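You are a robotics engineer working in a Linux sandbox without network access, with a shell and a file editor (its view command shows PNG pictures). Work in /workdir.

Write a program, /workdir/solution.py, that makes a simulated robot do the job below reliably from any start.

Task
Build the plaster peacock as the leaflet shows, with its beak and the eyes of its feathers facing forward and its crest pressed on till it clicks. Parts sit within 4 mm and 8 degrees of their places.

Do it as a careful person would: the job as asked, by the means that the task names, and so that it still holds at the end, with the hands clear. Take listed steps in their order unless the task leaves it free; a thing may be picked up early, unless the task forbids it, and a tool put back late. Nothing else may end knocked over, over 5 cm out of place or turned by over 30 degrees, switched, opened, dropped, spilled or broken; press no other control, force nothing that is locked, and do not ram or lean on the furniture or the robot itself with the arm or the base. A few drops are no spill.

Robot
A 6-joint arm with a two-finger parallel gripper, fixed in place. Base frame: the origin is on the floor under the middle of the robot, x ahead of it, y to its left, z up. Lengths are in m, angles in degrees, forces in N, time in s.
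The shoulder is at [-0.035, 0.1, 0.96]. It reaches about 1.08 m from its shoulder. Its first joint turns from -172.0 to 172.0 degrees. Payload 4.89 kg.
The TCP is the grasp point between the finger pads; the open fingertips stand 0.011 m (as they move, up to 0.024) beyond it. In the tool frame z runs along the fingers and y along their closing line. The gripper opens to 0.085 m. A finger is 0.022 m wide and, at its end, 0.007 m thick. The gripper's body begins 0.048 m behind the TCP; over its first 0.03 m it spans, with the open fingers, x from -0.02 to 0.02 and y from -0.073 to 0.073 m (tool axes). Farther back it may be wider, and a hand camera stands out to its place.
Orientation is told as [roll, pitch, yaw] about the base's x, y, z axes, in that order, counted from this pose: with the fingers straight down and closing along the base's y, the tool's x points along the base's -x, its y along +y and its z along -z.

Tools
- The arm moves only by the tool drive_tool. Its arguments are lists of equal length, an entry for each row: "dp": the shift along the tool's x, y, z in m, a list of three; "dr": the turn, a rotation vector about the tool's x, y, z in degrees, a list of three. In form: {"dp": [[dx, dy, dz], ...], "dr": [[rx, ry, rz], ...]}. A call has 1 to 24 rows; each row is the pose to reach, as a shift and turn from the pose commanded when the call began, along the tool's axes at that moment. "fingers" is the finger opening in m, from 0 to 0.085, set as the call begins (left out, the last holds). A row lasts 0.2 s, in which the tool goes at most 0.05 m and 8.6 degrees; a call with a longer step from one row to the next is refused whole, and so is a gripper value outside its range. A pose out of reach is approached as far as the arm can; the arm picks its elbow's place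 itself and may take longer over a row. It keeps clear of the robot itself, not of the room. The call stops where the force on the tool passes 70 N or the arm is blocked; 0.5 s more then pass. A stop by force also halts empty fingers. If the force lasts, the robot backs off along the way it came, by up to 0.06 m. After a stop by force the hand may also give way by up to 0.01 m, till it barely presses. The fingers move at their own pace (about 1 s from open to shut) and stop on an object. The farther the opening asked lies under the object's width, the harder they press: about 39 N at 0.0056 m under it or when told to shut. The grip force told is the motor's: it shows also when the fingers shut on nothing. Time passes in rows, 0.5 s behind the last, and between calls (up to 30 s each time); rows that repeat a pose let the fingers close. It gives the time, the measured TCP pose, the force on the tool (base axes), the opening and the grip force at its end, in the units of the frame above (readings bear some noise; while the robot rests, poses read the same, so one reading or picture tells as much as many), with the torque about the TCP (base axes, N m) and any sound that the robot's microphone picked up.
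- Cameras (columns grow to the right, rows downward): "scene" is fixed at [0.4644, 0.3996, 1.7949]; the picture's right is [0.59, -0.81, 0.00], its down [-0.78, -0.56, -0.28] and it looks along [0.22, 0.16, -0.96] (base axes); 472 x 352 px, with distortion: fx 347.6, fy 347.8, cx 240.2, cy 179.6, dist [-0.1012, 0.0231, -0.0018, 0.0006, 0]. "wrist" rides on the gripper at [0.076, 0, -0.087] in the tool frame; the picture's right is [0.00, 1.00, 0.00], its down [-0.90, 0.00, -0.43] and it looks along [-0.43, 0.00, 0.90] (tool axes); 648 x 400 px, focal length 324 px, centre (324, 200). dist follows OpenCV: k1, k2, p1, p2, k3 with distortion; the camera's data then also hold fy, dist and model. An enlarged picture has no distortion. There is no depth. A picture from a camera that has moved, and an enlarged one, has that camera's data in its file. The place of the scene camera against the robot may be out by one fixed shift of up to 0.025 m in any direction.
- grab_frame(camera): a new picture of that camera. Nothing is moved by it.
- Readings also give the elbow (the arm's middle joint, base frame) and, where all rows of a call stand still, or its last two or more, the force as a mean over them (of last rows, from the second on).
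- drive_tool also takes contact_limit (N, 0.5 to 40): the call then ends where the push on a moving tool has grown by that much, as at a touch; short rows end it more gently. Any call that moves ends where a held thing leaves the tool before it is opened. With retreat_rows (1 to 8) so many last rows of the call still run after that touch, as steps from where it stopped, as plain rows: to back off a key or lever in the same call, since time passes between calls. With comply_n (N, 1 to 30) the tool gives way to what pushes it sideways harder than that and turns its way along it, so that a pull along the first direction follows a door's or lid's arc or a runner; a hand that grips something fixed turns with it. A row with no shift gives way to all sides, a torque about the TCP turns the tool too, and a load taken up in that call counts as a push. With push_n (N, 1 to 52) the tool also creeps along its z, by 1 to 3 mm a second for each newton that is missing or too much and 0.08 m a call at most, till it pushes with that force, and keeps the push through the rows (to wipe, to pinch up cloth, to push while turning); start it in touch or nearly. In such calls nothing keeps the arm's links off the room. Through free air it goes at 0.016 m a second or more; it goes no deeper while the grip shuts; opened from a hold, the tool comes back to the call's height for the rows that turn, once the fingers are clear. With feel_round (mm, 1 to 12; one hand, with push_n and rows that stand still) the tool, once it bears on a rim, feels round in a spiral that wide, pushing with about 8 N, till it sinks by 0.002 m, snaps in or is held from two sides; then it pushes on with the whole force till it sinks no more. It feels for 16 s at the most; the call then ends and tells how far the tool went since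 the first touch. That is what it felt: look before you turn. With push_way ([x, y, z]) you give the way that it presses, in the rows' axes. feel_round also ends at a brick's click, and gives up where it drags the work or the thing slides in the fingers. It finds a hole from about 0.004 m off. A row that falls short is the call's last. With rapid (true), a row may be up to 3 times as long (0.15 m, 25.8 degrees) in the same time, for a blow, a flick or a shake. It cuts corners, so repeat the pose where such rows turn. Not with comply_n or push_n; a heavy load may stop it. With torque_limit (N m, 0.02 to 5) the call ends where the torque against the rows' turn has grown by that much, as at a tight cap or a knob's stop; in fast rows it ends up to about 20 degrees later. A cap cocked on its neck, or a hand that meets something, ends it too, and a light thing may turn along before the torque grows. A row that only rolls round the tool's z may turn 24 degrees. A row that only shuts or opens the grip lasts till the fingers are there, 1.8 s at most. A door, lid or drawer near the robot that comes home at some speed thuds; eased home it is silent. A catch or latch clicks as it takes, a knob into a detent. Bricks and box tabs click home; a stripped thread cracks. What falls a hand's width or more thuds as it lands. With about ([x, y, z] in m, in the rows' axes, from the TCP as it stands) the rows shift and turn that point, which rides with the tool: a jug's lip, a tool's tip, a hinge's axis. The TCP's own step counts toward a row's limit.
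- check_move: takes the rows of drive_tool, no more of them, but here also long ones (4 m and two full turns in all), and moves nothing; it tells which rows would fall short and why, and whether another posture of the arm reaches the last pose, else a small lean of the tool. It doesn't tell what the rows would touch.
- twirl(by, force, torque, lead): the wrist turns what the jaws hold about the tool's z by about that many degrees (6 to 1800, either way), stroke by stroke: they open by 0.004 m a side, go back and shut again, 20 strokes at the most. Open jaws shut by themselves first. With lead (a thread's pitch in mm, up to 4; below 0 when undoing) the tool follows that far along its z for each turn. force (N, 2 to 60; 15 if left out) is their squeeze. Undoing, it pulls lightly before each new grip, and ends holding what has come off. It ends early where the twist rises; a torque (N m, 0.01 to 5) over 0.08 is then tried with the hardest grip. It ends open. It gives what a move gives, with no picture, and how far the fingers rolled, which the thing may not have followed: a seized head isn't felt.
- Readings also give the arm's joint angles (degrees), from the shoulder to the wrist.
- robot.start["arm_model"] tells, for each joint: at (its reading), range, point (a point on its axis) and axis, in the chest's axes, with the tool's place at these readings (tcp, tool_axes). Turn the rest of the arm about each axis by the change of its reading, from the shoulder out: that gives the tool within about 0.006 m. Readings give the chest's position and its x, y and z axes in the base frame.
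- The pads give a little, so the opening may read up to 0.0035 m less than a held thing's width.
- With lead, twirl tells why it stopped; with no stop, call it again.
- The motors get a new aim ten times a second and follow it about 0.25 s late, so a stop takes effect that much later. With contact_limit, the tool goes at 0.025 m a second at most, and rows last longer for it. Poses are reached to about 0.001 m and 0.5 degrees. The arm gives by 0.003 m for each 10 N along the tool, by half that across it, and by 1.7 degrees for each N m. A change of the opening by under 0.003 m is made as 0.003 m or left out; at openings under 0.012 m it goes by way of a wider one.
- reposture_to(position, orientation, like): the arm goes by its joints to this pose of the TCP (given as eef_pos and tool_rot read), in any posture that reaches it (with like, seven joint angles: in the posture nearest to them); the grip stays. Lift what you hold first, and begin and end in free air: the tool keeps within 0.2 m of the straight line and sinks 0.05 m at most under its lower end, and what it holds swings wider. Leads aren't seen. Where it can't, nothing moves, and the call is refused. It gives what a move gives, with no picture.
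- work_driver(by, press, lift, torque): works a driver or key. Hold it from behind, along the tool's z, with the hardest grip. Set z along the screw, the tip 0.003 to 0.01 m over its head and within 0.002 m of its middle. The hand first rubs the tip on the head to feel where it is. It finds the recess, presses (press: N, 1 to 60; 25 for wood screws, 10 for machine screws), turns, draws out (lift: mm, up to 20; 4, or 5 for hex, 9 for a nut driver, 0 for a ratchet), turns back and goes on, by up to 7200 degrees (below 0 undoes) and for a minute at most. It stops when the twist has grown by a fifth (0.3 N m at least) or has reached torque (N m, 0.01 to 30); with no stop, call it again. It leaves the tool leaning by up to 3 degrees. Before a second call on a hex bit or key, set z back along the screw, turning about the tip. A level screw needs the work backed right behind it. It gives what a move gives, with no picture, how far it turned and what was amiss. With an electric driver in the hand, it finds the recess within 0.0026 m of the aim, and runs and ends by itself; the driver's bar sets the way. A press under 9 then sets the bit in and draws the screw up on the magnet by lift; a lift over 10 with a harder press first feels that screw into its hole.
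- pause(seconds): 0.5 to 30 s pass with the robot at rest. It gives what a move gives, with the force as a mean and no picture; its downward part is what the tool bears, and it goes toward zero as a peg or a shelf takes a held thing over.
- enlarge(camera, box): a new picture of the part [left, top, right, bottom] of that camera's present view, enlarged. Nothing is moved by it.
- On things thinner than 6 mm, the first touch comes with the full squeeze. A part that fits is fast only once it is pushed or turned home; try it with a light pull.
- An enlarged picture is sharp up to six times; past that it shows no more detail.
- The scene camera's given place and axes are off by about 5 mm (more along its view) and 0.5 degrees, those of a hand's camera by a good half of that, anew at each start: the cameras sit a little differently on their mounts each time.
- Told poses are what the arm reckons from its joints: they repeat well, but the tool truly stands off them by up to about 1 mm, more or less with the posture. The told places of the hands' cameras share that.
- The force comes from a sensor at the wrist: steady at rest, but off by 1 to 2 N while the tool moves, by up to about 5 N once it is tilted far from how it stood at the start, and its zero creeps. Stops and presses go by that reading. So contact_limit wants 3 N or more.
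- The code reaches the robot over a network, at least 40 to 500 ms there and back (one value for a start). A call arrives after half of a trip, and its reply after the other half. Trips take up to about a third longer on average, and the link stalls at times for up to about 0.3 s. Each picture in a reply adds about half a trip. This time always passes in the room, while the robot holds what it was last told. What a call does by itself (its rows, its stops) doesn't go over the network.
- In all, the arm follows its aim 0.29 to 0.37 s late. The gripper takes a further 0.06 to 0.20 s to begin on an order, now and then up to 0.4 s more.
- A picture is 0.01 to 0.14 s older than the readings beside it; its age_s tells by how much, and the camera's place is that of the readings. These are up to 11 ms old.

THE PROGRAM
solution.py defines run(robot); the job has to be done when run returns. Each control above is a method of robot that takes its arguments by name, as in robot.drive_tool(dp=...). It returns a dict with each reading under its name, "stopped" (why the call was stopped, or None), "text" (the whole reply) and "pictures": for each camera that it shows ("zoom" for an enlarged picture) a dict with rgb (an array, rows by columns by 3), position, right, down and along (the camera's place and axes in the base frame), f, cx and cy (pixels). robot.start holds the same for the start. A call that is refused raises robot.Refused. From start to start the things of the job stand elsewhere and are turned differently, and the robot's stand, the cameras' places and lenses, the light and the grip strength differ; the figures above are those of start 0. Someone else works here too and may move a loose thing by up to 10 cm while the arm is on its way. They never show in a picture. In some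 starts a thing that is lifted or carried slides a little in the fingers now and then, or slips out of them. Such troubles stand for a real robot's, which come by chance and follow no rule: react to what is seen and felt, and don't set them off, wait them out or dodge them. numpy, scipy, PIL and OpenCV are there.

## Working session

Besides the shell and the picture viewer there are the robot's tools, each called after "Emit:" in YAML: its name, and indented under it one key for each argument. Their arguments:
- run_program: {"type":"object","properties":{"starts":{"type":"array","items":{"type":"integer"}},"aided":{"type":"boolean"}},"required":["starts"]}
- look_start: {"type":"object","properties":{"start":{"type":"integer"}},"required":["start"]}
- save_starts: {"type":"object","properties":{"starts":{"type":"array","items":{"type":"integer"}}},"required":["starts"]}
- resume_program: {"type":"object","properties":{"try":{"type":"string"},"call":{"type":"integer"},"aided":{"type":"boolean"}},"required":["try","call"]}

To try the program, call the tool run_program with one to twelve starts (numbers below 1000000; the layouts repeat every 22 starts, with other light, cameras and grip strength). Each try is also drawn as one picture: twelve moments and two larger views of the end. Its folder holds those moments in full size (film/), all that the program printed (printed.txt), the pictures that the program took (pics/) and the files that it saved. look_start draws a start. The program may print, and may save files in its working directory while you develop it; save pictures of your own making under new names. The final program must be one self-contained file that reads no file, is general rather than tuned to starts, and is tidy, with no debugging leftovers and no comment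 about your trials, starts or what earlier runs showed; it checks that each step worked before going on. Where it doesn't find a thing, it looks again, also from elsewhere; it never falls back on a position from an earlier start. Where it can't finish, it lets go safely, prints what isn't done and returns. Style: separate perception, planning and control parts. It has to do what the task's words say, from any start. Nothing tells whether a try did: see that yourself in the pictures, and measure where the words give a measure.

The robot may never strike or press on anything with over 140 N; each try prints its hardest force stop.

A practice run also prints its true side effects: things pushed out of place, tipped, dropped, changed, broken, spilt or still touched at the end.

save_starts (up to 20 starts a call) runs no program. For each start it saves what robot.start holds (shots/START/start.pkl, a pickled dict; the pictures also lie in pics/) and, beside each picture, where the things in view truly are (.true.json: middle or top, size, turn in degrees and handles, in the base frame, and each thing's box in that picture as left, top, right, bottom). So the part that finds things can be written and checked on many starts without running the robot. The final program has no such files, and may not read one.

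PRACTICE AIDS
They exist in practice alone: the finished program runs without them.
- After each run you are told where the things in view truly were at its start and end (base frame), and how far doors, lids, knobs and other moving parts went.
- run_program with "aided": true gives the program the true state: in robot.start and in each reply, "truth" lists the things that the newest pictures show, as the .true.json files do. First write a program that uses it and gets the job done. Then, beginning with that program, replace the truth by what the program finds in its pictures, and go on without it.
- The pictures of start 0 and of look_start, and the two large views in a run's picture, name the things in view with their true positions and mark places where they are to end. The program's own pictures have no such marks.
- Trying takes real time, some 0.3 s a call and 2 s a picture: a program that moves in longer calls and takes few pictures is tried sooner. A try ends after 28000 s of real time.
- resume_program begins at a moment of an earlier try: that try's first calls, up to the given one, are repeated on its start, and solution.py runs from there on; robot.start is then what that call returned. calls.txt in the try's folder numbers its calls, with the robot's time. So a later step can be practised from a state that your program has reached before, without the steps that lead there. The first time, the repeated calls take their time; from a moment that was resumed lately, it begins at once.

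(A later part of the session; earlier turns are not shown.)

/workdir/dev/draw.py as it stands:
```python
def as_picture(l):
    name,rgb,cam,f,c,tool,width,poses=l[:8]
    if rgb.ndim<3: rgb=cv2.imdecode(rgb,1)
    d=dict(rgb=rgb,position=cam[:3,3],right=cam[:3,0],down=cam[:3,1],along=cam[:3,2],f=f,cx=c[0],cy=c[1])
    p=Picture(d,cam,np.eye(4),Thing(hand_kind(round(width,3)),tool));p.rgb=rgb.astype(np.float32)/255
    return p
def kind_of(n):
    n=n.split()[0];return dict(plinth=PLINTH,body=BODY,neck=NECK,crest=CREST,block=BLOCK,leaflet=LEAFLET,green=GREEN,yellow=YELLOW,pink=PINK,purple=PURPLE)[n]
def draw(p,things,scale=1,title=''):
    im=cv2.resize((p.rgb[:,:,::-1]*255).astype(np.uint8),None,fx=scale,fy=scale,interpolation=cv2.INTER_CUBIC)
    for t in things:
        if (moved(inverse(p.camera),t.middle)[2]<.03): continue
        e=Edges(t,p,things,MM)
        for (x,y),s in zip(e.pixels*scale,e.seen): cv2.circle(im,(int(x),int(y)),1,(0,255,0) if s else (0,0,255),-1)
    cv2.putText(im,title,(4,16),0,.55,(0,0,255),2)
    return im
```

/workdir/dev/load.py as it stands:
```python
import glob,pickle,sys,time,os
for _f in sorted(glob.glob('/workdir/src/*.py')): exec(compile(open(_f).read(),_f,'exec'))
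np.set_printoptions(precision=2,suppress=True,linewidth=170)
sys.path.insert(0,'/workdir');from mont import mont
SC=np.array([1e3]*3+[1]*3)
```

```bash
cd /workdir && cat src/b_kit.py; cat dev/t31.py dev/drops.py dev/debug.py
```

```text
# ============================================================================
# The kit and the hand: shapes in millimetres, the front toward -y and z up
# ============================================================================

# Where the pads can close on a thing: the middle, the closing line, the spots (tool x
# and z) where the middle may lie on the pads, and how much worse it is than the best way.
Pinch = namedtuple("Pinch", "middle line spots cost")


class Kind:
    """The shape of a thing, the paint that it is known by, and the ways to pinch it.

    `foot` is its height over the table when it stands; `pegged` says that it ends in a peg.
    """

    def __init__(self, name, paint, pieces, pinches=(), spacing=3 * MM, foot=0.0, pegged=False, turned=False):
        self.name, self.paint, self.pieces, self.pinches = name, paint, pieces, pinches
        self.spacing, self.foot, self.pegged, self.turned = spacing, foot, pegged, turned
        self.points = np.vstack([piece.points for piece in pieces])
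        self.corners = box_corners(self.points.min(0), self.points.max(0))
        self.centre = self.corners.mean(0)
        self.radius = np.linalg.norm(self.points - self.centre, axis=1).max()

    def skin(self):
        surfaces = [piece.surface(self.spacing) for piece in self.pieces]
        return thinned(np.vstack([self.points] + surfaces), self.spacing)

    def painted_centre(self):
        return np.vstack([piece.surface(self.spacing) for piece in self.pieces if piece.paint == self.paint]).mean(0)

    def painted_area(self):
        """The area that its paint covers in a picture, as a mean over all sides."""
        return ConvexHull(np.vstack([piece.points for piece in self.pieces if piece.paint == self.paint])).area / 4

    def rests(self):
        """The poses in which it can rest on a table at height zero, upright first."""
        facets, weight = ConvexHull(self.points).equations, self.painted_centre
        heights = -(facets[:, :3] @ weight + facets[:, 3])
        downs = [-UP]
        for index in np.argsort(heights)[:(heights < max(1.3 * heights.min(), self.radius / 3.5)).sum()]:
            down = facets[index, :3]
            overhang = (facets[:, :3] @ (weight + heights[index] * down) + facets[:, 3]).max()
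            known = any(abs(down[2] - other[2]) < 0.3 if self.turned else down @ other > 0.7 for other in downs)
            if overhang < 0.01 * MM and not known:
                downs.append(down)
        return [shift(z=self.foot)] + [self.laid(onto(down, -UP) @ shift(*-self.centre), 0.0) for down in downs[1:]]

    def laid(self, pose, level):
        """The pose raised or lowered till the thing touches a table."""
        return shift(z=level - moved(pose, self.points)[:, 2].min()) @ pose

    def spun(self, pose):
        """The poses that look the same as this one."""
        return [pose @ turn("z", angle) for angle in range(0, 360, 15)] if self.turned else [pose]


class Thing:
    """Something on the table or in the hand; `seat` tells where it is plugged in, if it is."""

    def __init__(self, kind, pose):
        self.kind, self.pose, self.seat = kind, pose, None

    @property
    def middle(self):
        return moved(self.pose, self.kind.centre)

    def home(self):
        """The pose at the bottom of its seat."""
        return min(self.kind.spun(self.seat.pose), key=lambda pose: gap(pose, self.pose)[1])

    def window(self, margin=10 * MM):
        """The corners of a box round it."""
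        return moved(self.pose, box_corners(self.kind.corners[0] - margin, self.kind.corners[-1] + margin))

    def __str__(self):
        return f"{self.kind.paint} feather" if self.kind.name == "feather" else self.kind.name


FAN = shift(0, 42 * MM, 34 * MM)
FAN_RADIUS, SOCKET_STEP = 62, 20
SOCKET_DEPTH, BLOCK_DEPTH = 24 * MM, 20 * MM
BLOCK_SOCKETS = [shift(x * MM, 0, 10 * MM) for x in (-90, -30, 30, 90)]


def make_plinth():
    def arc(radius, low, high, count):
        angles = np.radians(np.linspace(low, high, count))
        return np.c_[radius * np.cos(angles), 34 + radius * np.sin(angles)]

    foot = np.r_[arc(FAN_RADIUS, 0, 22.5, 7), [(FAN_RADIUS, 23)]]
    pieces = [Piece("teal", np.r_[slab(arc(FAN_RADIUS, 22.5, 157.5, 37), 32, 52),
                                  slab(arc(FAN_RADIUS - 1, 22.5, 157.5, 37), 31, 53)]),
              Piece("teal", slab(np.r_[foot, foot * (-1, 1)], 31, 53), traced=False),
              Piece("white", np.vstack([ring(rx, ry, z, count=48, power=3) for rx, ry, z in
                                        ((105, 78, 0), (105.2, 78.2, 13), (100.2, 73, 23))]), slack=1.7 * MM),
              Piece("white", box_corners((-5, -23, 23), (5, -1, 33)), traced=False)]
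    mouth = slab([(-4.3, FAN_RADIUS - 0.11), (0, FAN_RADIUS + 0.05), (4.3, FAN_RADIUS - 0.11)], -4.3, 4.3)
    for k in range(-3, 4):
        pieces.append(Piece("dark", moved(shift(0, 42, 34) @ turn("y", k * SOCKET_STEP), mouth)))
    for x, z in arc(54, 10, 170, 17):
        pieces.append(Piece("stud", slab(ring(2.75, 2.75, 0, z, 12) + (x, 0, 0), 30.6, 30.7)))
    pinches = [Pinch((0, 42, 80), (0, 1, 0), [(0, 0)], 0), Pinch((0, -12, 29), (1, 0, 0), [(0, 21), (6, 21.5)], 1)]
    return Kind("plinth", "teal", pieces, pinches, 5 * MM)


def make_feather(paint):
    half = [(4.5, 30), (17.5, 74), (19.1, 82), (20.4, 90), (20.15, 98), (17.7, 108), (11.7, 116), (3.6, 120)]
    rim = [(side * x, z) for x, z in half for side in (-1, 1)]
    face = [(side * (x - 0.8), z - 0.8 * (z > 100)) for x, z in half for side in (-1, 1)]
    pieces = [Piece(paint, np.r_[slab(rim, -3.2, 3.2), slab(face, -4, 4)]),
              Piece(paint, box_corners((-4, -4, 0), (4, 4, 30)))]
    for shade, rx, rz, z, y in (("white", 14.5, 18, 94.7, -4.4), ("teal", 11.4, 14.4, 93.6, -4.5),
                                ("dark", 6.3, 7.7, 92.6, -4.65)):
        pieces.append(Piece(shade, slab(ring(rx, rz, 0, z), y - 0.02, y)))
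    pinches = [Pinch((0, 0, 94), (0, 1, 0), [(0, 0), (0, 12)], 0),
               Pinch((0, 0, 93), (1, 0, 0), [(0, 20), (9.3, 20.3), (-9.3, 20.3)], 2)]
    pinches += [Pinch((0, 0, 17), line, [(0, 22)], 4) for line in ((1, 0, 0), (0, 1, 0))]
    return Kind("feather", paint, pieces, pinches, foot=10 * MM, pegged=True)


def make_body():
    pieces = [Piece("blue", ovoid((24.7, 36.7, 27.35), (0, 0, 20.2), 0, 43)),
              Piece("dark", box_corners((-5.37, -16.37, 43), (5.37, -5.63, 43.03))),
              Piece("dark", box_corners((-5.4, -11.4, -0.03), (5.4, 11.4, 0)))]
    for side, (x, y, z, ry, rz) in itertools.product((-1, 1), (
            (19.5, -0.4, 32.4, 19.3, 5.75), (21.8, 3.4, 26.3, 18.4, 5.5), (22.1, 7.8, 19.9, 16.4, 5))):
        pieces.append(Piece("green", ovoid((3.4, ry, rz), (side * x, y, z), 0, 43, 16), traced=False))
    pinches = [Pinch((0, 0, 22), (turn("z", yaw) @ turn("y", roll))[:3, 0], [(0, 10)], np.hypot(yaw, roll) / 15)
               for yaw in (0, -15, 15) for roll in (0, -15, 15)]
    return Kind("body", "blue", pieces, pinches + [Pinch((0, 0, 21), (0, 1, 0), [(0, 6)], 3)])


def make_neck():
    rings = [ring(r, r, z, y, 16) for z, r, y in ((17.6, 9.25, 0), (26, 10.6, -0.2), (36, 9.55, -3.1),
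                                                  (46, 8.05, -3), (56, 7.1, -0.45), (68, 6.75, 2.3))]
    pieces = [Piece("blue", np.r_[lower, upper]) for lower, upper in zip(rings, rings[1:])]
    pieces += [Piece("blue", ovoid((8.85, 11.35, 9.5), (0, -0.95, 74.2), 0, 81.2, 24)),
               Piece("white", box_corners((-4.9, -4.9, 0), (4.9, 4.9, 17.6))),
               Piece("white", np.vstack([ring(r, r, z, count=12) for r, z in ((3, 81.2), (3, 87.5), (2, 88.5))])),
               Piece("yellow", np.r_[slab(ring(3.75, 3.75, 0, 73.3, 12), -11, -11),
                                     slab(ring(0.5, 0.5, 0, 70.8, 6), -22.5, -22.5)])]
    pinches = [Pinch((0, -1, 74), (1, 0, 0), [(0, 4), (0, 14)], 0)]
    pinches += [Pinch((0, -2.5, z), turn("z", roll)[:3, 0], [(0, 17), (6.5, 19.5), (-6.5, 19.5)], 1)
                for z in (31, 40) for roll in (0, 34, 79, 101, 146)]
    return Kind("neck", "blue", pieces, pinches, pegged=True)


def make_crest():
    pieces = [Piece("gold", np.r_[ring(6.9, 6.9, 0), ring(6.9, 6.9, 7.7)]),
              Piece("gold", np.r_[ring(6.9, 6.9, 7.7), ring(8.95, 8.95, 16), ring(7.1, 7.1, 19)], slack=0.4 * MM),
              Piece("dark", np.r_[ring(3.2, 3.2, -0.03, count=12), ring(3.2, 3.2, 0, count=12)])]
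    pinches = [Pinch((0, 0, 14), (1, 0, 0), [(0, 13), (0, 17), (7, 20), (-7, 20)], 0)]
    return Kind("crest", "gold", pieces, pinches, turned=True)


def make_block():
    pieces = [Piece("wood", box_corners((-120, -35, 29.9), (120, 35, 30)), slack=MM),
              Piece("side", box_corners((-120, -35, 0), (120, 35, 29.9)), traced=False)]
    for x in (socket[0, 3] / MM for socket in BLOCK_SOCKETS):
        pieces.append(Piece("dark", box_corners((x - 5, -5, 30), (x + 5, 5, 30.03))))
    return Kind("block", "wood", pieces, spacing=6 * MM)


def make_leaflet():
    board = [(x, y + thickness, z) for x in (-210, 210) for y, z in ((0, 0), (135, 265)) for thickness in (0, 3)]
    stand = box_corners((-210, 3, 0), (210, 193, 3))
    pieces = [Piece("white", board, slack=2 * MM), Piece("white", stand, traced=False)]
    return Kind("leaflet", "white", pieces, spacing=10 * MM)


PLINTH, BODY, NECK, CREST = make_plinth(), make_body(), make_neck(), make_crest()
BLOCK, LEAFLET = make_block(), make_leaflet()
GREEN, YELLOW, PINK, PURPLE = (make_feather(paint) for paint in ("green", "yellow", "pink", "purple"))


def fan_socket(number):
    return FAN @ turn("y", number * SOCKET_STEP) @ shift(z=FAN_RADIUS * MM - SOCKET_DEPTH)


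# A step of the leaflet: what goes on what, where, and how far it slides in.
Step = namedtuple("Step", "kind host places depth")
STEPS = [Step(GREEN, PLINTH, [fan_socket(-3), fan_socket(3)], SOCKET_DEPTH),
         Step(YELLOW, PLINTH, [fan_socket(-2), fan_socket(2)], SOCKET_DEPTH),
         Step(PINK, PLINTH, [fan_socket(-1), fan_socket(1)], SOCKET_DEPTH),
         Step(PURPLE, PLINTH, [fan_socket(0)], SOCKET_DEPTH),
         Step(BODY, PLINTH, [shift(0, -12 * MM, 23 * MM)], 10 * MM),
         Step(NECK, BODY, [shift(0, -11 * MM, 25.4 * MM)], 17.6 * MM),
         Step(CREST, NECK, [shift(z=81.2 * MM)], 7.3 * MM)]


class Seat:
    """A place on a host where a part is plugged in along its own z."""

    def __init__(self, host, place, depth):
        self.host, self.place, self.depth = host, place, depth

    @property
    def pose(self):
        return self.host.pose @ self.place


def block_seats(things):
    return [Seat(block, socket @ turn("z", yaw), BLOCK_DEPTH) for block in things if block.kind is BLOCK
            for socket in BLOCK_SOCKETS for yaw in (0, 90, 180, 270)]


WIDEST = 85 * MM
CAMERA = rigid((turn("y", -25.52) @ turn("z", 90))[:3, :3], (76 * MM, 0, -87 * MM))


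def fingertip(opening):
    """How far the fingertips stand beyond the TCP."""
    return 24 * MM - 0.93 * (57 * MM - math.sqrt((57 * MM) ** 2 - (opening / 2 - 5 * MM) ** 2))


@functools.lru_cache(maxsize=None)
def hand_boxes(opening):
    """The low and high corners of boxes round the hand in the tool frame, the two pads first."""
    half, tip = opening / 2 / MM, fingertip(opening) / MM
    fingers = [((-11, half, tip - 38), (11, half + 8, tip)),
               ((-14, half + 4, tip - 46), (14, half + 16, tip - 22)),
               ((-20, half + 2, tip - 72), (20, min(half + 35, 75), tip - 42))]
    boxes = [box for (x0, y0, z0), (x1, y1, z1) in fingers
             for box in (((x0, y0, z0), (x1, y1, z1)), ((x0, -y1, z0), (x1, -y0, z1)))]
    boxes += [((-20, -73, -82), (20, 73, -47)), ((-38, -46, -142), (38, 46, -64)), ((-65, -25, -136), (-37, 25, -84)),
              ((57, -23, -111), (106, 23, -64)), ((30, -23, -126), (70, 23, -90)), ((-47, -47, -200), (47, 47, -142))]
    return np.array(boxes).transpose(1, 0, 2) * MM


@functools.lru_cache(maxsize=None)
def hand_kind(opening):
    """The parts of the hand that its camera can see."""
    low, high = hand_boxes(opening)[:, :8] / MM
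    return Kind("hand", "hand", [Piece("hand", box_corners(a, b)) for a, b in zip(low, high)])
# dry runs from the saved end states of drop tests
exec(open('/workdir/dev/st.py').read())
s=open('/workdir/dev/dry.py').read();exec(s[s.index('from multi'):s.index('def one(')])
def upto(w,ready=True):
    out=[];j=Job.__new__(Job);j.rig=Rig.__new__(Rig);j.rig.arm=FA();j.rig.world=j.world=w;j.rig.held=j.rig.grip=None
    j.hands=FH(j.rig,out);j.site_ready=ready;j.clearing=None;j.fumbles=0;t0=time.process_time();step=w.open_steps()[0]
    try:
        for n in range(30):
            if step not in w.open_steps(): break
            j.advance(w.open_steps()[0])
        else: out.append('LOOP')
    except Trouble as e: out.append(f'FAIL {e}')
    return f'{time.process_time()-t0:.0f}s '+' '.join(out)
def one(a):
    run,c=a.split(':');return a+' '+upto(state(run,int(c)))
if __name__=='__main__' and 't31' in sys.argv[0]:
    with Pool(2) as P:
        for r in P.imap(one,sys.argv[1:]): print(r,flush=True)

# lets things fall on purpose while they are carried
Job.MOST_TROUBLES=16
_rng=[];_dropped={};_armed=[0]
@wrap(Hands,'put')
def _(old,s,seats,k):
    if not _rng: _rng.append(np.random.default_rng(int(abs(s.arm.pose[0,3])*1e7)%100000))
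    t=s.rig.held;name=t.kind.name
    _armed[0]=_dropped.get(name,0)<(3 if name=='feather' else 1) and _rng[0].random()<(.4 if name=='feather' else .8)
    old(s,seats,k)
@wrap(Arm,'sweep')
def _(old,s,postures):
    rig=RIGS[0]
    if not(_armed[0] and rig.held): return old(s,postures)
    _armed[0]=0;P=[joints_for(s.pose,30),*postures];rows=[joint_rows(a,b,36*MM) for a,b in zip(P,P[1:])]
    ix=[(i,j) for i,r in enumerate(rows) for j in range(len(r))];i,j=ix[_rng[0].integers(len(ix))]
    old(s,list(postures[:i])+[rows[i][j]])
    _dropped[rig.held.kind.name]=_dropped.get(rig.held.kind.name,0)+1;rig.track()
    D('TROUBLE (test) DROP',rig.held,rig.held.middle*1e3,'up %.2f'%rig.held.pose[2,2])
    s.fingers(s.width+10*MM);s.follow([s.pose]*4)


import pickle as _pk,time as _tm,sys as _sys,traceback as _tb
np.set_printoptions(precision=1,suppress=True,linewidth=200)
SC=np.array([1e3]*3+[1]*3);LOG=[];RIGS=[];T0=_tm.time();REC=[];CALLS=[0]
def D(*a): print('%4.0f c%d'%(_tm.time()-T0,CALLS[0]),*a,file=open('debug.txt','a'))
def wrap(owner,name):
    def deco(f):
        old=getattr(owner,name) if owner else globals()[name]
        new=lambda *a,**k: f(old,*a,**k)
        setattr(owner,name,new) if owner else globals().__setitem__(name,new)
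    return deco
def caller(n=3): return _sys._getframe(n).f_code.co_name
@wrap(Rig,'__init__')
def _(old,s,robot):
    class R:
        start=robot.start;Refused=robot.Refused
        def __getattr__(_,n): return getattr(robot,n)
        def enlarge(_,**k):
            r=robot.enlarge(**k);TRUTH.append(r.get('truth'));return r
    old(s,R());RIGS.append(s)
TRUTH=[]
def terr(t,i):
    T=TRUTH[i]
    if not T: return ''
    T=T.get('things',T) if isinstance(T,dict) else T
    if isinstance(T,dict): T=[x for v in T.values() for x in (v['things'] if isinstance(v,dict) else v)]
    c=[x for x in T if t.kind.name in x['name']]
    if not c: return ''
    x=min(c,key=lambda x:np.linalg.norm(x['centre']-t.middle))
    return f" TRUE {(x['centre']-t.middle)@t.pose[:3,:3]*1e3} tilt {x['tilt']}/{lean(t.pose[:3,2]):.1f}"

@wrap(Rig,'look')
def _(old,s,points=None):
    p=old(s,points);CALLS[0]+=1
    LOG.append((caller(),cv2.imencode('.png',(p.rgb*255+.5).astype(np.uint8))[1],p.camera,p.f,p.centre,s.arm.pose,s.arm.width,[(str(t),t.pose) for t in s.world.things],p.told));p.index=len(LOG)-1
    return p
@wrap(Arm,'note')
def _(old,s,reply):
    if not hasattr(s,'pose'): return old(s,reply)
    CALLS[0]+=1
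    extra=[l for l in reply['text'].split('\n') if l and not l.startswith(('clock','eef','tool','joint','elbow','chest','ft_','force','gripper','finger','mean force'))]
    extra=[l for l in extra if any(w in l.lower() for w in ('sound','click','thud','crack','left','short','hear','block'))]
    if extra: D('      SAYS',[l[:140] for l in extra])
    return old(s,reply)
@wrap(None,'recognise')
def _(old,kind,picture,point,level,others):
    t,sc=old(kind,picture,point,level,others);REC.append((picture.index,str(t),point,level,[(str(o),o.pose) for o in others]))
    if sc<.8 and sc>.55 or t.pose[2,2]<.9 and sc>.55: D(f'  #{picture.index} recognise {t} {sc:.2f} at {t.middle*1e3} yaw {heading(t.pose[:,0]):.0f} up {t.pose[2,2]:.2f}')
    return t,sc
@wrap(None,'recognise_fallen')
def _(old,kind,pictures,point,others):
    t,sc=old(kind,pictures,point,others)
    for p in pictures: LOG[p.index]=LOG[p.index][:7]+([(str(t),t.pose)]+LOG[p.index][7],)+LOG[p.index][8:]
    D(f'  #{[p.index for p in pictures]} FALLEN {t} {sc:.2f} from {point*1e3} at {t.middle*1e3} yaw {heading(t.pose[:,0]):.0f} up {t.pose[2,:3]}',terr(t,pictures[-1].index))
    return t,sc
def fitlog(name,pics):
    @wrap(None,name)
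    def _(old,t,*a,**k):
        p0=t.pose;m=old(t,*a,**k);pp=a[pics];pp=pp if isinstance(pp,list) else [pp]
        for p in pp if caller() not in('refine','seat_in_blocks') and not(caller()=='judge' and not any(t.seat.place is q for q in PLACES)) else []: LOG[p.index]=LOG[p.index][:7]+([(str(t),t.pose)]+[(str(o),p.load.get(o,o).pose) for o in RIGS[0].world.things if o is not t and not(o.kind is t.kind and gap(o.pose,p0)[0]<.004)],)+LOG[p.index][8:]
        ref=t.home() if name=='fit_seated' else p0
        if caller() not in('refine','seat_in_blocks') and not(caller()=='judge' and not any(t.seat.place is q for q in PLACES)): D(f'    #{[p.index for p in pp]} {name} {t} {m.share:.2f}/{m.expected}',untwist(inverse(ref)@t.pose)*SC,terr(t,pp[-1].index))
        return m
fitlog('on_table',0);fitlog('in_block',0);fitlog('fit_seated',0);fitlog('fit_held',1)
@wrap(Rig,'nose')
def _(old,s,tool,stride,limit):
    r=old(s,tool,stride,limit);f=_sys._getframe(2)
    if 'seat' in f.f_locals and s.held:
        h=f.f_locals['seat'].pose@f.f_locals['spin'];D('    nose',limit,r,'off',untwist(inverse(h)@s.held.pose)*SC,'F',s.arm.force@h[:3,:3],'sq %.0f'%s.arm.squeeze)
    elif r: D('    nose',caller(),limit,'touched; short by',untwist(inverse(tool)@s.arm.pose)*SC,'F',s.arm.force)
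    return r
@wrap(Arm,'follow')
def _(old,s,poses,**k):
    r=old(s,poses,**k)
    if not r and not k and gap(s.pose,poses[-1])[0]>2.5*MM: D('    SHORT',caller(),len(poses),untwist(inverse(poses[-1])@s.pose)*SC,joints_for(s.pose,50))
    return r
@wrap(Scout,'review')
def _(old,s,t):
    old(s,t);D('  review',t,untwist(inverse(t.seat.pose)@t.pose)*SC,terr(t,len(LOG)-1))
@wrap(Hands,'close_on')
def _(old,s,t,g):
    try: old(s,t,g)
    finally: D('  close_on',t,'cost %.2f'%g.cost,'tool',untwist(g.tool@turn('x',180))*SC,'w %.1f/%.1f'%(s.arm.width*1e3,g.width*1e3),'sq %.0f'%s.arm.squeeze)
@wrap(Hands,'take')
def _(old,s,t,seats,k): D('TAKE',t,len(seats),t.middle*1e3);old(s,t,seats,k)
@wrap(Hands,'put')
def _(old,s,seats,k): D('PUT',s.rig.held,len(seats));old(s,seats,k)
@wrap(Hands,'slide_plinth')
def _(old,s,g,poses): D('SLIDE',untwist(poses[0])*SC,untwist(poses[-1])*SC);old(s,g,poses)
@wrap(Job,'take_stock')
def _(old,s): D('STOCK');old(s);D('  missing',[k.paint for k in s.scout.missing()],'blocks',len(s.world.all_of(BLOCK)),'corr',untwist(s.rig.arm.correction)*SC)
@wrap(Trouble,'__init__')
def _(old,s,*a):
    old(s,*a)
    if caller()!='plan_path': D('TROUBLE',*a)
@wrap(None,'run')
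def _(old,robot):
    try: old(robot)
    finally:
        w=RIGS[0].world;D('END')
        _pk.dump(TRUTH,open('truth.pkl','wb'));_pk.dump(LOG,open('log.pkl','wb'));_pk.dump((REC,[(str(t),t.pose) for t in w.things],w.level,np.packbits(w.table.usable),np.packbits(w.table.outline),RIGS[0].arm.correction),open('world.pkl','wb'))
Job.MOST_TROUBLES=4
STATES={};PLACES=[p for st in STEPS for p in st.places]
@wrap(Job,'advance')
def _(old,s,step):
    w=s.world
    if not s.rig.held:
        ix=lambda p:next((i for i,q in enumerate(PLACES) if q is p),p)
        STATES[CALLS[0]]=([(str(t),t.pose,t.seat and (w.things.index(t.seat.host) if t.seat.host in w.things else -1,ix(t.seat.place),t.seat.depth)) for t in w.things],w.level,np.packbits(w.table.usable),np.packbits(w.table.outline),s.rig.arm.correction,s.rig.arm.mount,s.scout.azimuth,s.site_ready)
        _pk.dump(STATES,open('states.pkl','wb'))
    old(s,step)
```

```bash
cd /workdir && nproc && free -g | head -2 && cat dev/dry.py dev/st.py && export OMP_NUM_THREADS=1 && time python dev/t32.py body,neck,crest 100 160
```

```text
2
               total        used        free      shared  buff/cache   available
Mem:               3           0           3           0           0           3
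exec(open('/workdir/dev/t8.py').read())
from multiprocessing import Pool
class FA:
    def __init__(s): s.pose=next(overviews(50,.74));s.width=WIDEST;s.squeeze=20;s.len=0
    def fingers(s,o): s.width=o
    def sweep(s,ps):
        for p in ps: s.pose=tool_at(p)
class FH:
    def __init__(s,rig,out): s.rig=rig;s.w=rig.world;s.failed_grips=[];s.out=out
    def take(s,t,seats,kf):
        p=Transfer(s.w,t,seats,kf).pick()
        if not p: raise NoWay('take '+str(t))
        t.pose=p.pose;r=s.rig;r.go(t.pose@p.grip.tool@shift(z=-STAND_OFF),p.grip.opening)
        r.arm.pose=rigid(position=Stop(t.pose,t.seat).way_out)@t.pose@p.grip.tool;r.held,r.grip,t.seat=t,p.grip,None;r.arm.width=p.grip.width;r.track()
        s.out.append(f'{str(t)[:2]}{p.grip.cost:.1f}')
    def put(s,seats,kf):
        r=s.rig;t=r.held;st=Transfer(s.w,t,seats,kf).drop(r.grip)
        if not st: raise NoWay('put '+str(t))
        r.go(rigid(position=st.way_out)@st.pose@r.grip.tool);t.pose=st.pose;t.seat=st.seat;r.held=None
        r.arm.pose=st.pose@r.grip.tool@shift(z=-STAND_OFF);r.arm.width=r.grip.opening
        if not st.seat or st.seat.host.kind is BLOCK: s.out.append('REST')
    def slide_plinth(s,g,poses):
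        r=s.rig;r.go(poses[0]@g.tool@shift(z=-STAND_OFF),g.opening);s.w.put(s.w.one_of(PLINTH),poses[-1]);r.arm.pose=poses[-1]@g.tool@shift(z=-STAND_OFF);s.out.append('SLIDE%.0f'%heading(poses[-1][:,0]))
def dry(w):
    out=[];j=Job.__new__(Job);j.rig=Rig.__new__(Rig);j.rig.arm=FA();j.rig.world=j.world=w;j.rig.held=j.rig.grip=None
    j.hands=FH(j.rig,out);j.site_ready=False;j.clearing=None;j.fumbles=0;t0=time.process_time()
    try:
        for n in range(70):
            if not w.open_steps(): break
            j.advance(w.open_steps()[0])
        out.append('views %d'%len(list(j.rig.views(face_views(w.one_of(PLINTH),moved(w.one_of(PLINTH).pose,(0,.02,.11)))))) if not w.open_steps() else 'LOOP')
    except Trouble as e: out.append(f'FAIL {e}')
    return f'{time.process_time()-t0:.0f}s '+' '.join(out)
def one(s):
    log,REC,w=load(s)
    seat_in_blocks(w,[as_picture(l) for l in log if l[0]=='survey'])
    return f'{s} '+dry(w)
if __name__=='__main__' and 'dry' in sys.argv[0]:
  [grips_of(k) for k in (GREEN,YELLOW,PINK,PURPLE,BODY,NECK,CREST,PLINTH)];[len(seat_grips(i)) for i in range(10)]
  with Pool(2) as P:
    for r in P.imap(one,[int(a) for a in sys.argv[1:]] or range(22)): print(r,flush=True)
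exec(open('/workdir/dev/load.py').read());exec(open('/workdir/dev/draw.py').read())
PLACES=[p for st in STEPS for p in st.places]
def state(run,call=None):
    S=pickle.load(open(f'/workdir/runs/{run}/states.pkl','rb'));things,level,us,ol,*_=S[call or max(S)];w=World();w.level=level
    w.things=[Thing(kind_of(n),p) for n,p,_ in things]
    for t,(_,_,q) in zip(w.things,things):
        if q: t.seat=Seat(w.things[q[0]],PLACES[q[1]] if isinstance(q[1],int) else q[1],q[2])
    sh=w.table.usable.shape;w.table.usable,w.table.outline=(np.unpackbits(a)[:sh[0]*sh[1]].reshape(sh)>0 for a in (us,ol))
    return w
COL=dict(green=(0,160,0),yellow=(0,200,230),pink=(160,80,255),purple=(160,0,110),blue=(255,60,0),teal=(150,150,0),white=(230,230,230),gold=(0,140,200),wood=(120,170,210),side=(90,130,170),dark=(0,0,0),stud=(0,140,200))
def top(w,title='',extra=()):
    px=lambda p:np.c_[(1.1-p[:,1])*450,(1.05-p[:,0])*450].astype(np.int32)
    im=np.full((450,540,3),60,np.uint8);P=w.table.places()[w.table.usable]
    for x,y in px(P): cv2.circle(im,(int(x),int(y)),1,(70,100,140),-1)
    ps=[(moved(t.pose,p.points),p.paint) for t in [*w.things,*extra] for p in t.kind.pieces]
    for pts,paint in sorted(ps,key=lambda a:a[0][:,2].max()): cv2.fillConvexPoly(im,cv2.convexHull(px(pts)),COL[paint])
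    c=px(SHOULDER[None])[0];[cv2.circle(im,tuple(map(int,c)),int(r*450),(255,255,255),1) for r in(.02,.9)]
    cv2.putText(im,title,(4,16),0,.55,(0,0,255),2);return im
100 start230:326  13s FAIL there is no way to bring the neck to its place
101 start150:499  7s FAIL there is no way to bring the crest to its place
105 start232:362  8s FAIL there is no way to bring the crest to its place
110 start226:368  8s FAIL there is no way to bring the crest to its place
113 start134:397  7s FAIL there is no way to bring the crest to its place
119 start224:354 ON PLINTH 13s FAIL there is no way to bring the crest to its place
121 start134:337 ON PLINTH 6s FAIL there is no way to bring the body to its place
123 start223:288 ON PLINTH 7s FAIL there is no way to bring the body to its place
126 start139:443  8s FAIL there is no way to bring the crest to its place
131 start232:362  6s FAIL there is no way to bring the crest to its place
132 start139:363  16s FAIL there is no way to bring the neck to its place
133 start225:350  8s FAIL there is no way to bring the crest to its place
135 start150:470  12s FAIL there is no way to bring the neck to its place
138 start229:278  8s FAIL there is no way to bring the body to its place
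139 start231:347  8s FAIL there is no way to bring the crest to its place
140 start229:334  9s FAIL there is no way to bring the crest to its place
143 start229:334  8s FAIL there is no way to bring the crest to its place
144 start150:423  14s FAIL there is no way to bring the neck to its place
147 start134:397 ON PLINTH 10s FAIL there is no way to bring the crest to its place
150 start225:350  8s FAIL there is no way to bring the crest to its place
153 start229:334 ON PLINTH 15s FAIL there is no way to bring the crest to its place
158 start224:354  11s FAIL there is no way to bring the crest to its place
22 of 60
real	4m47.062s
user	9m13.368s
sys	0m2.081s
```

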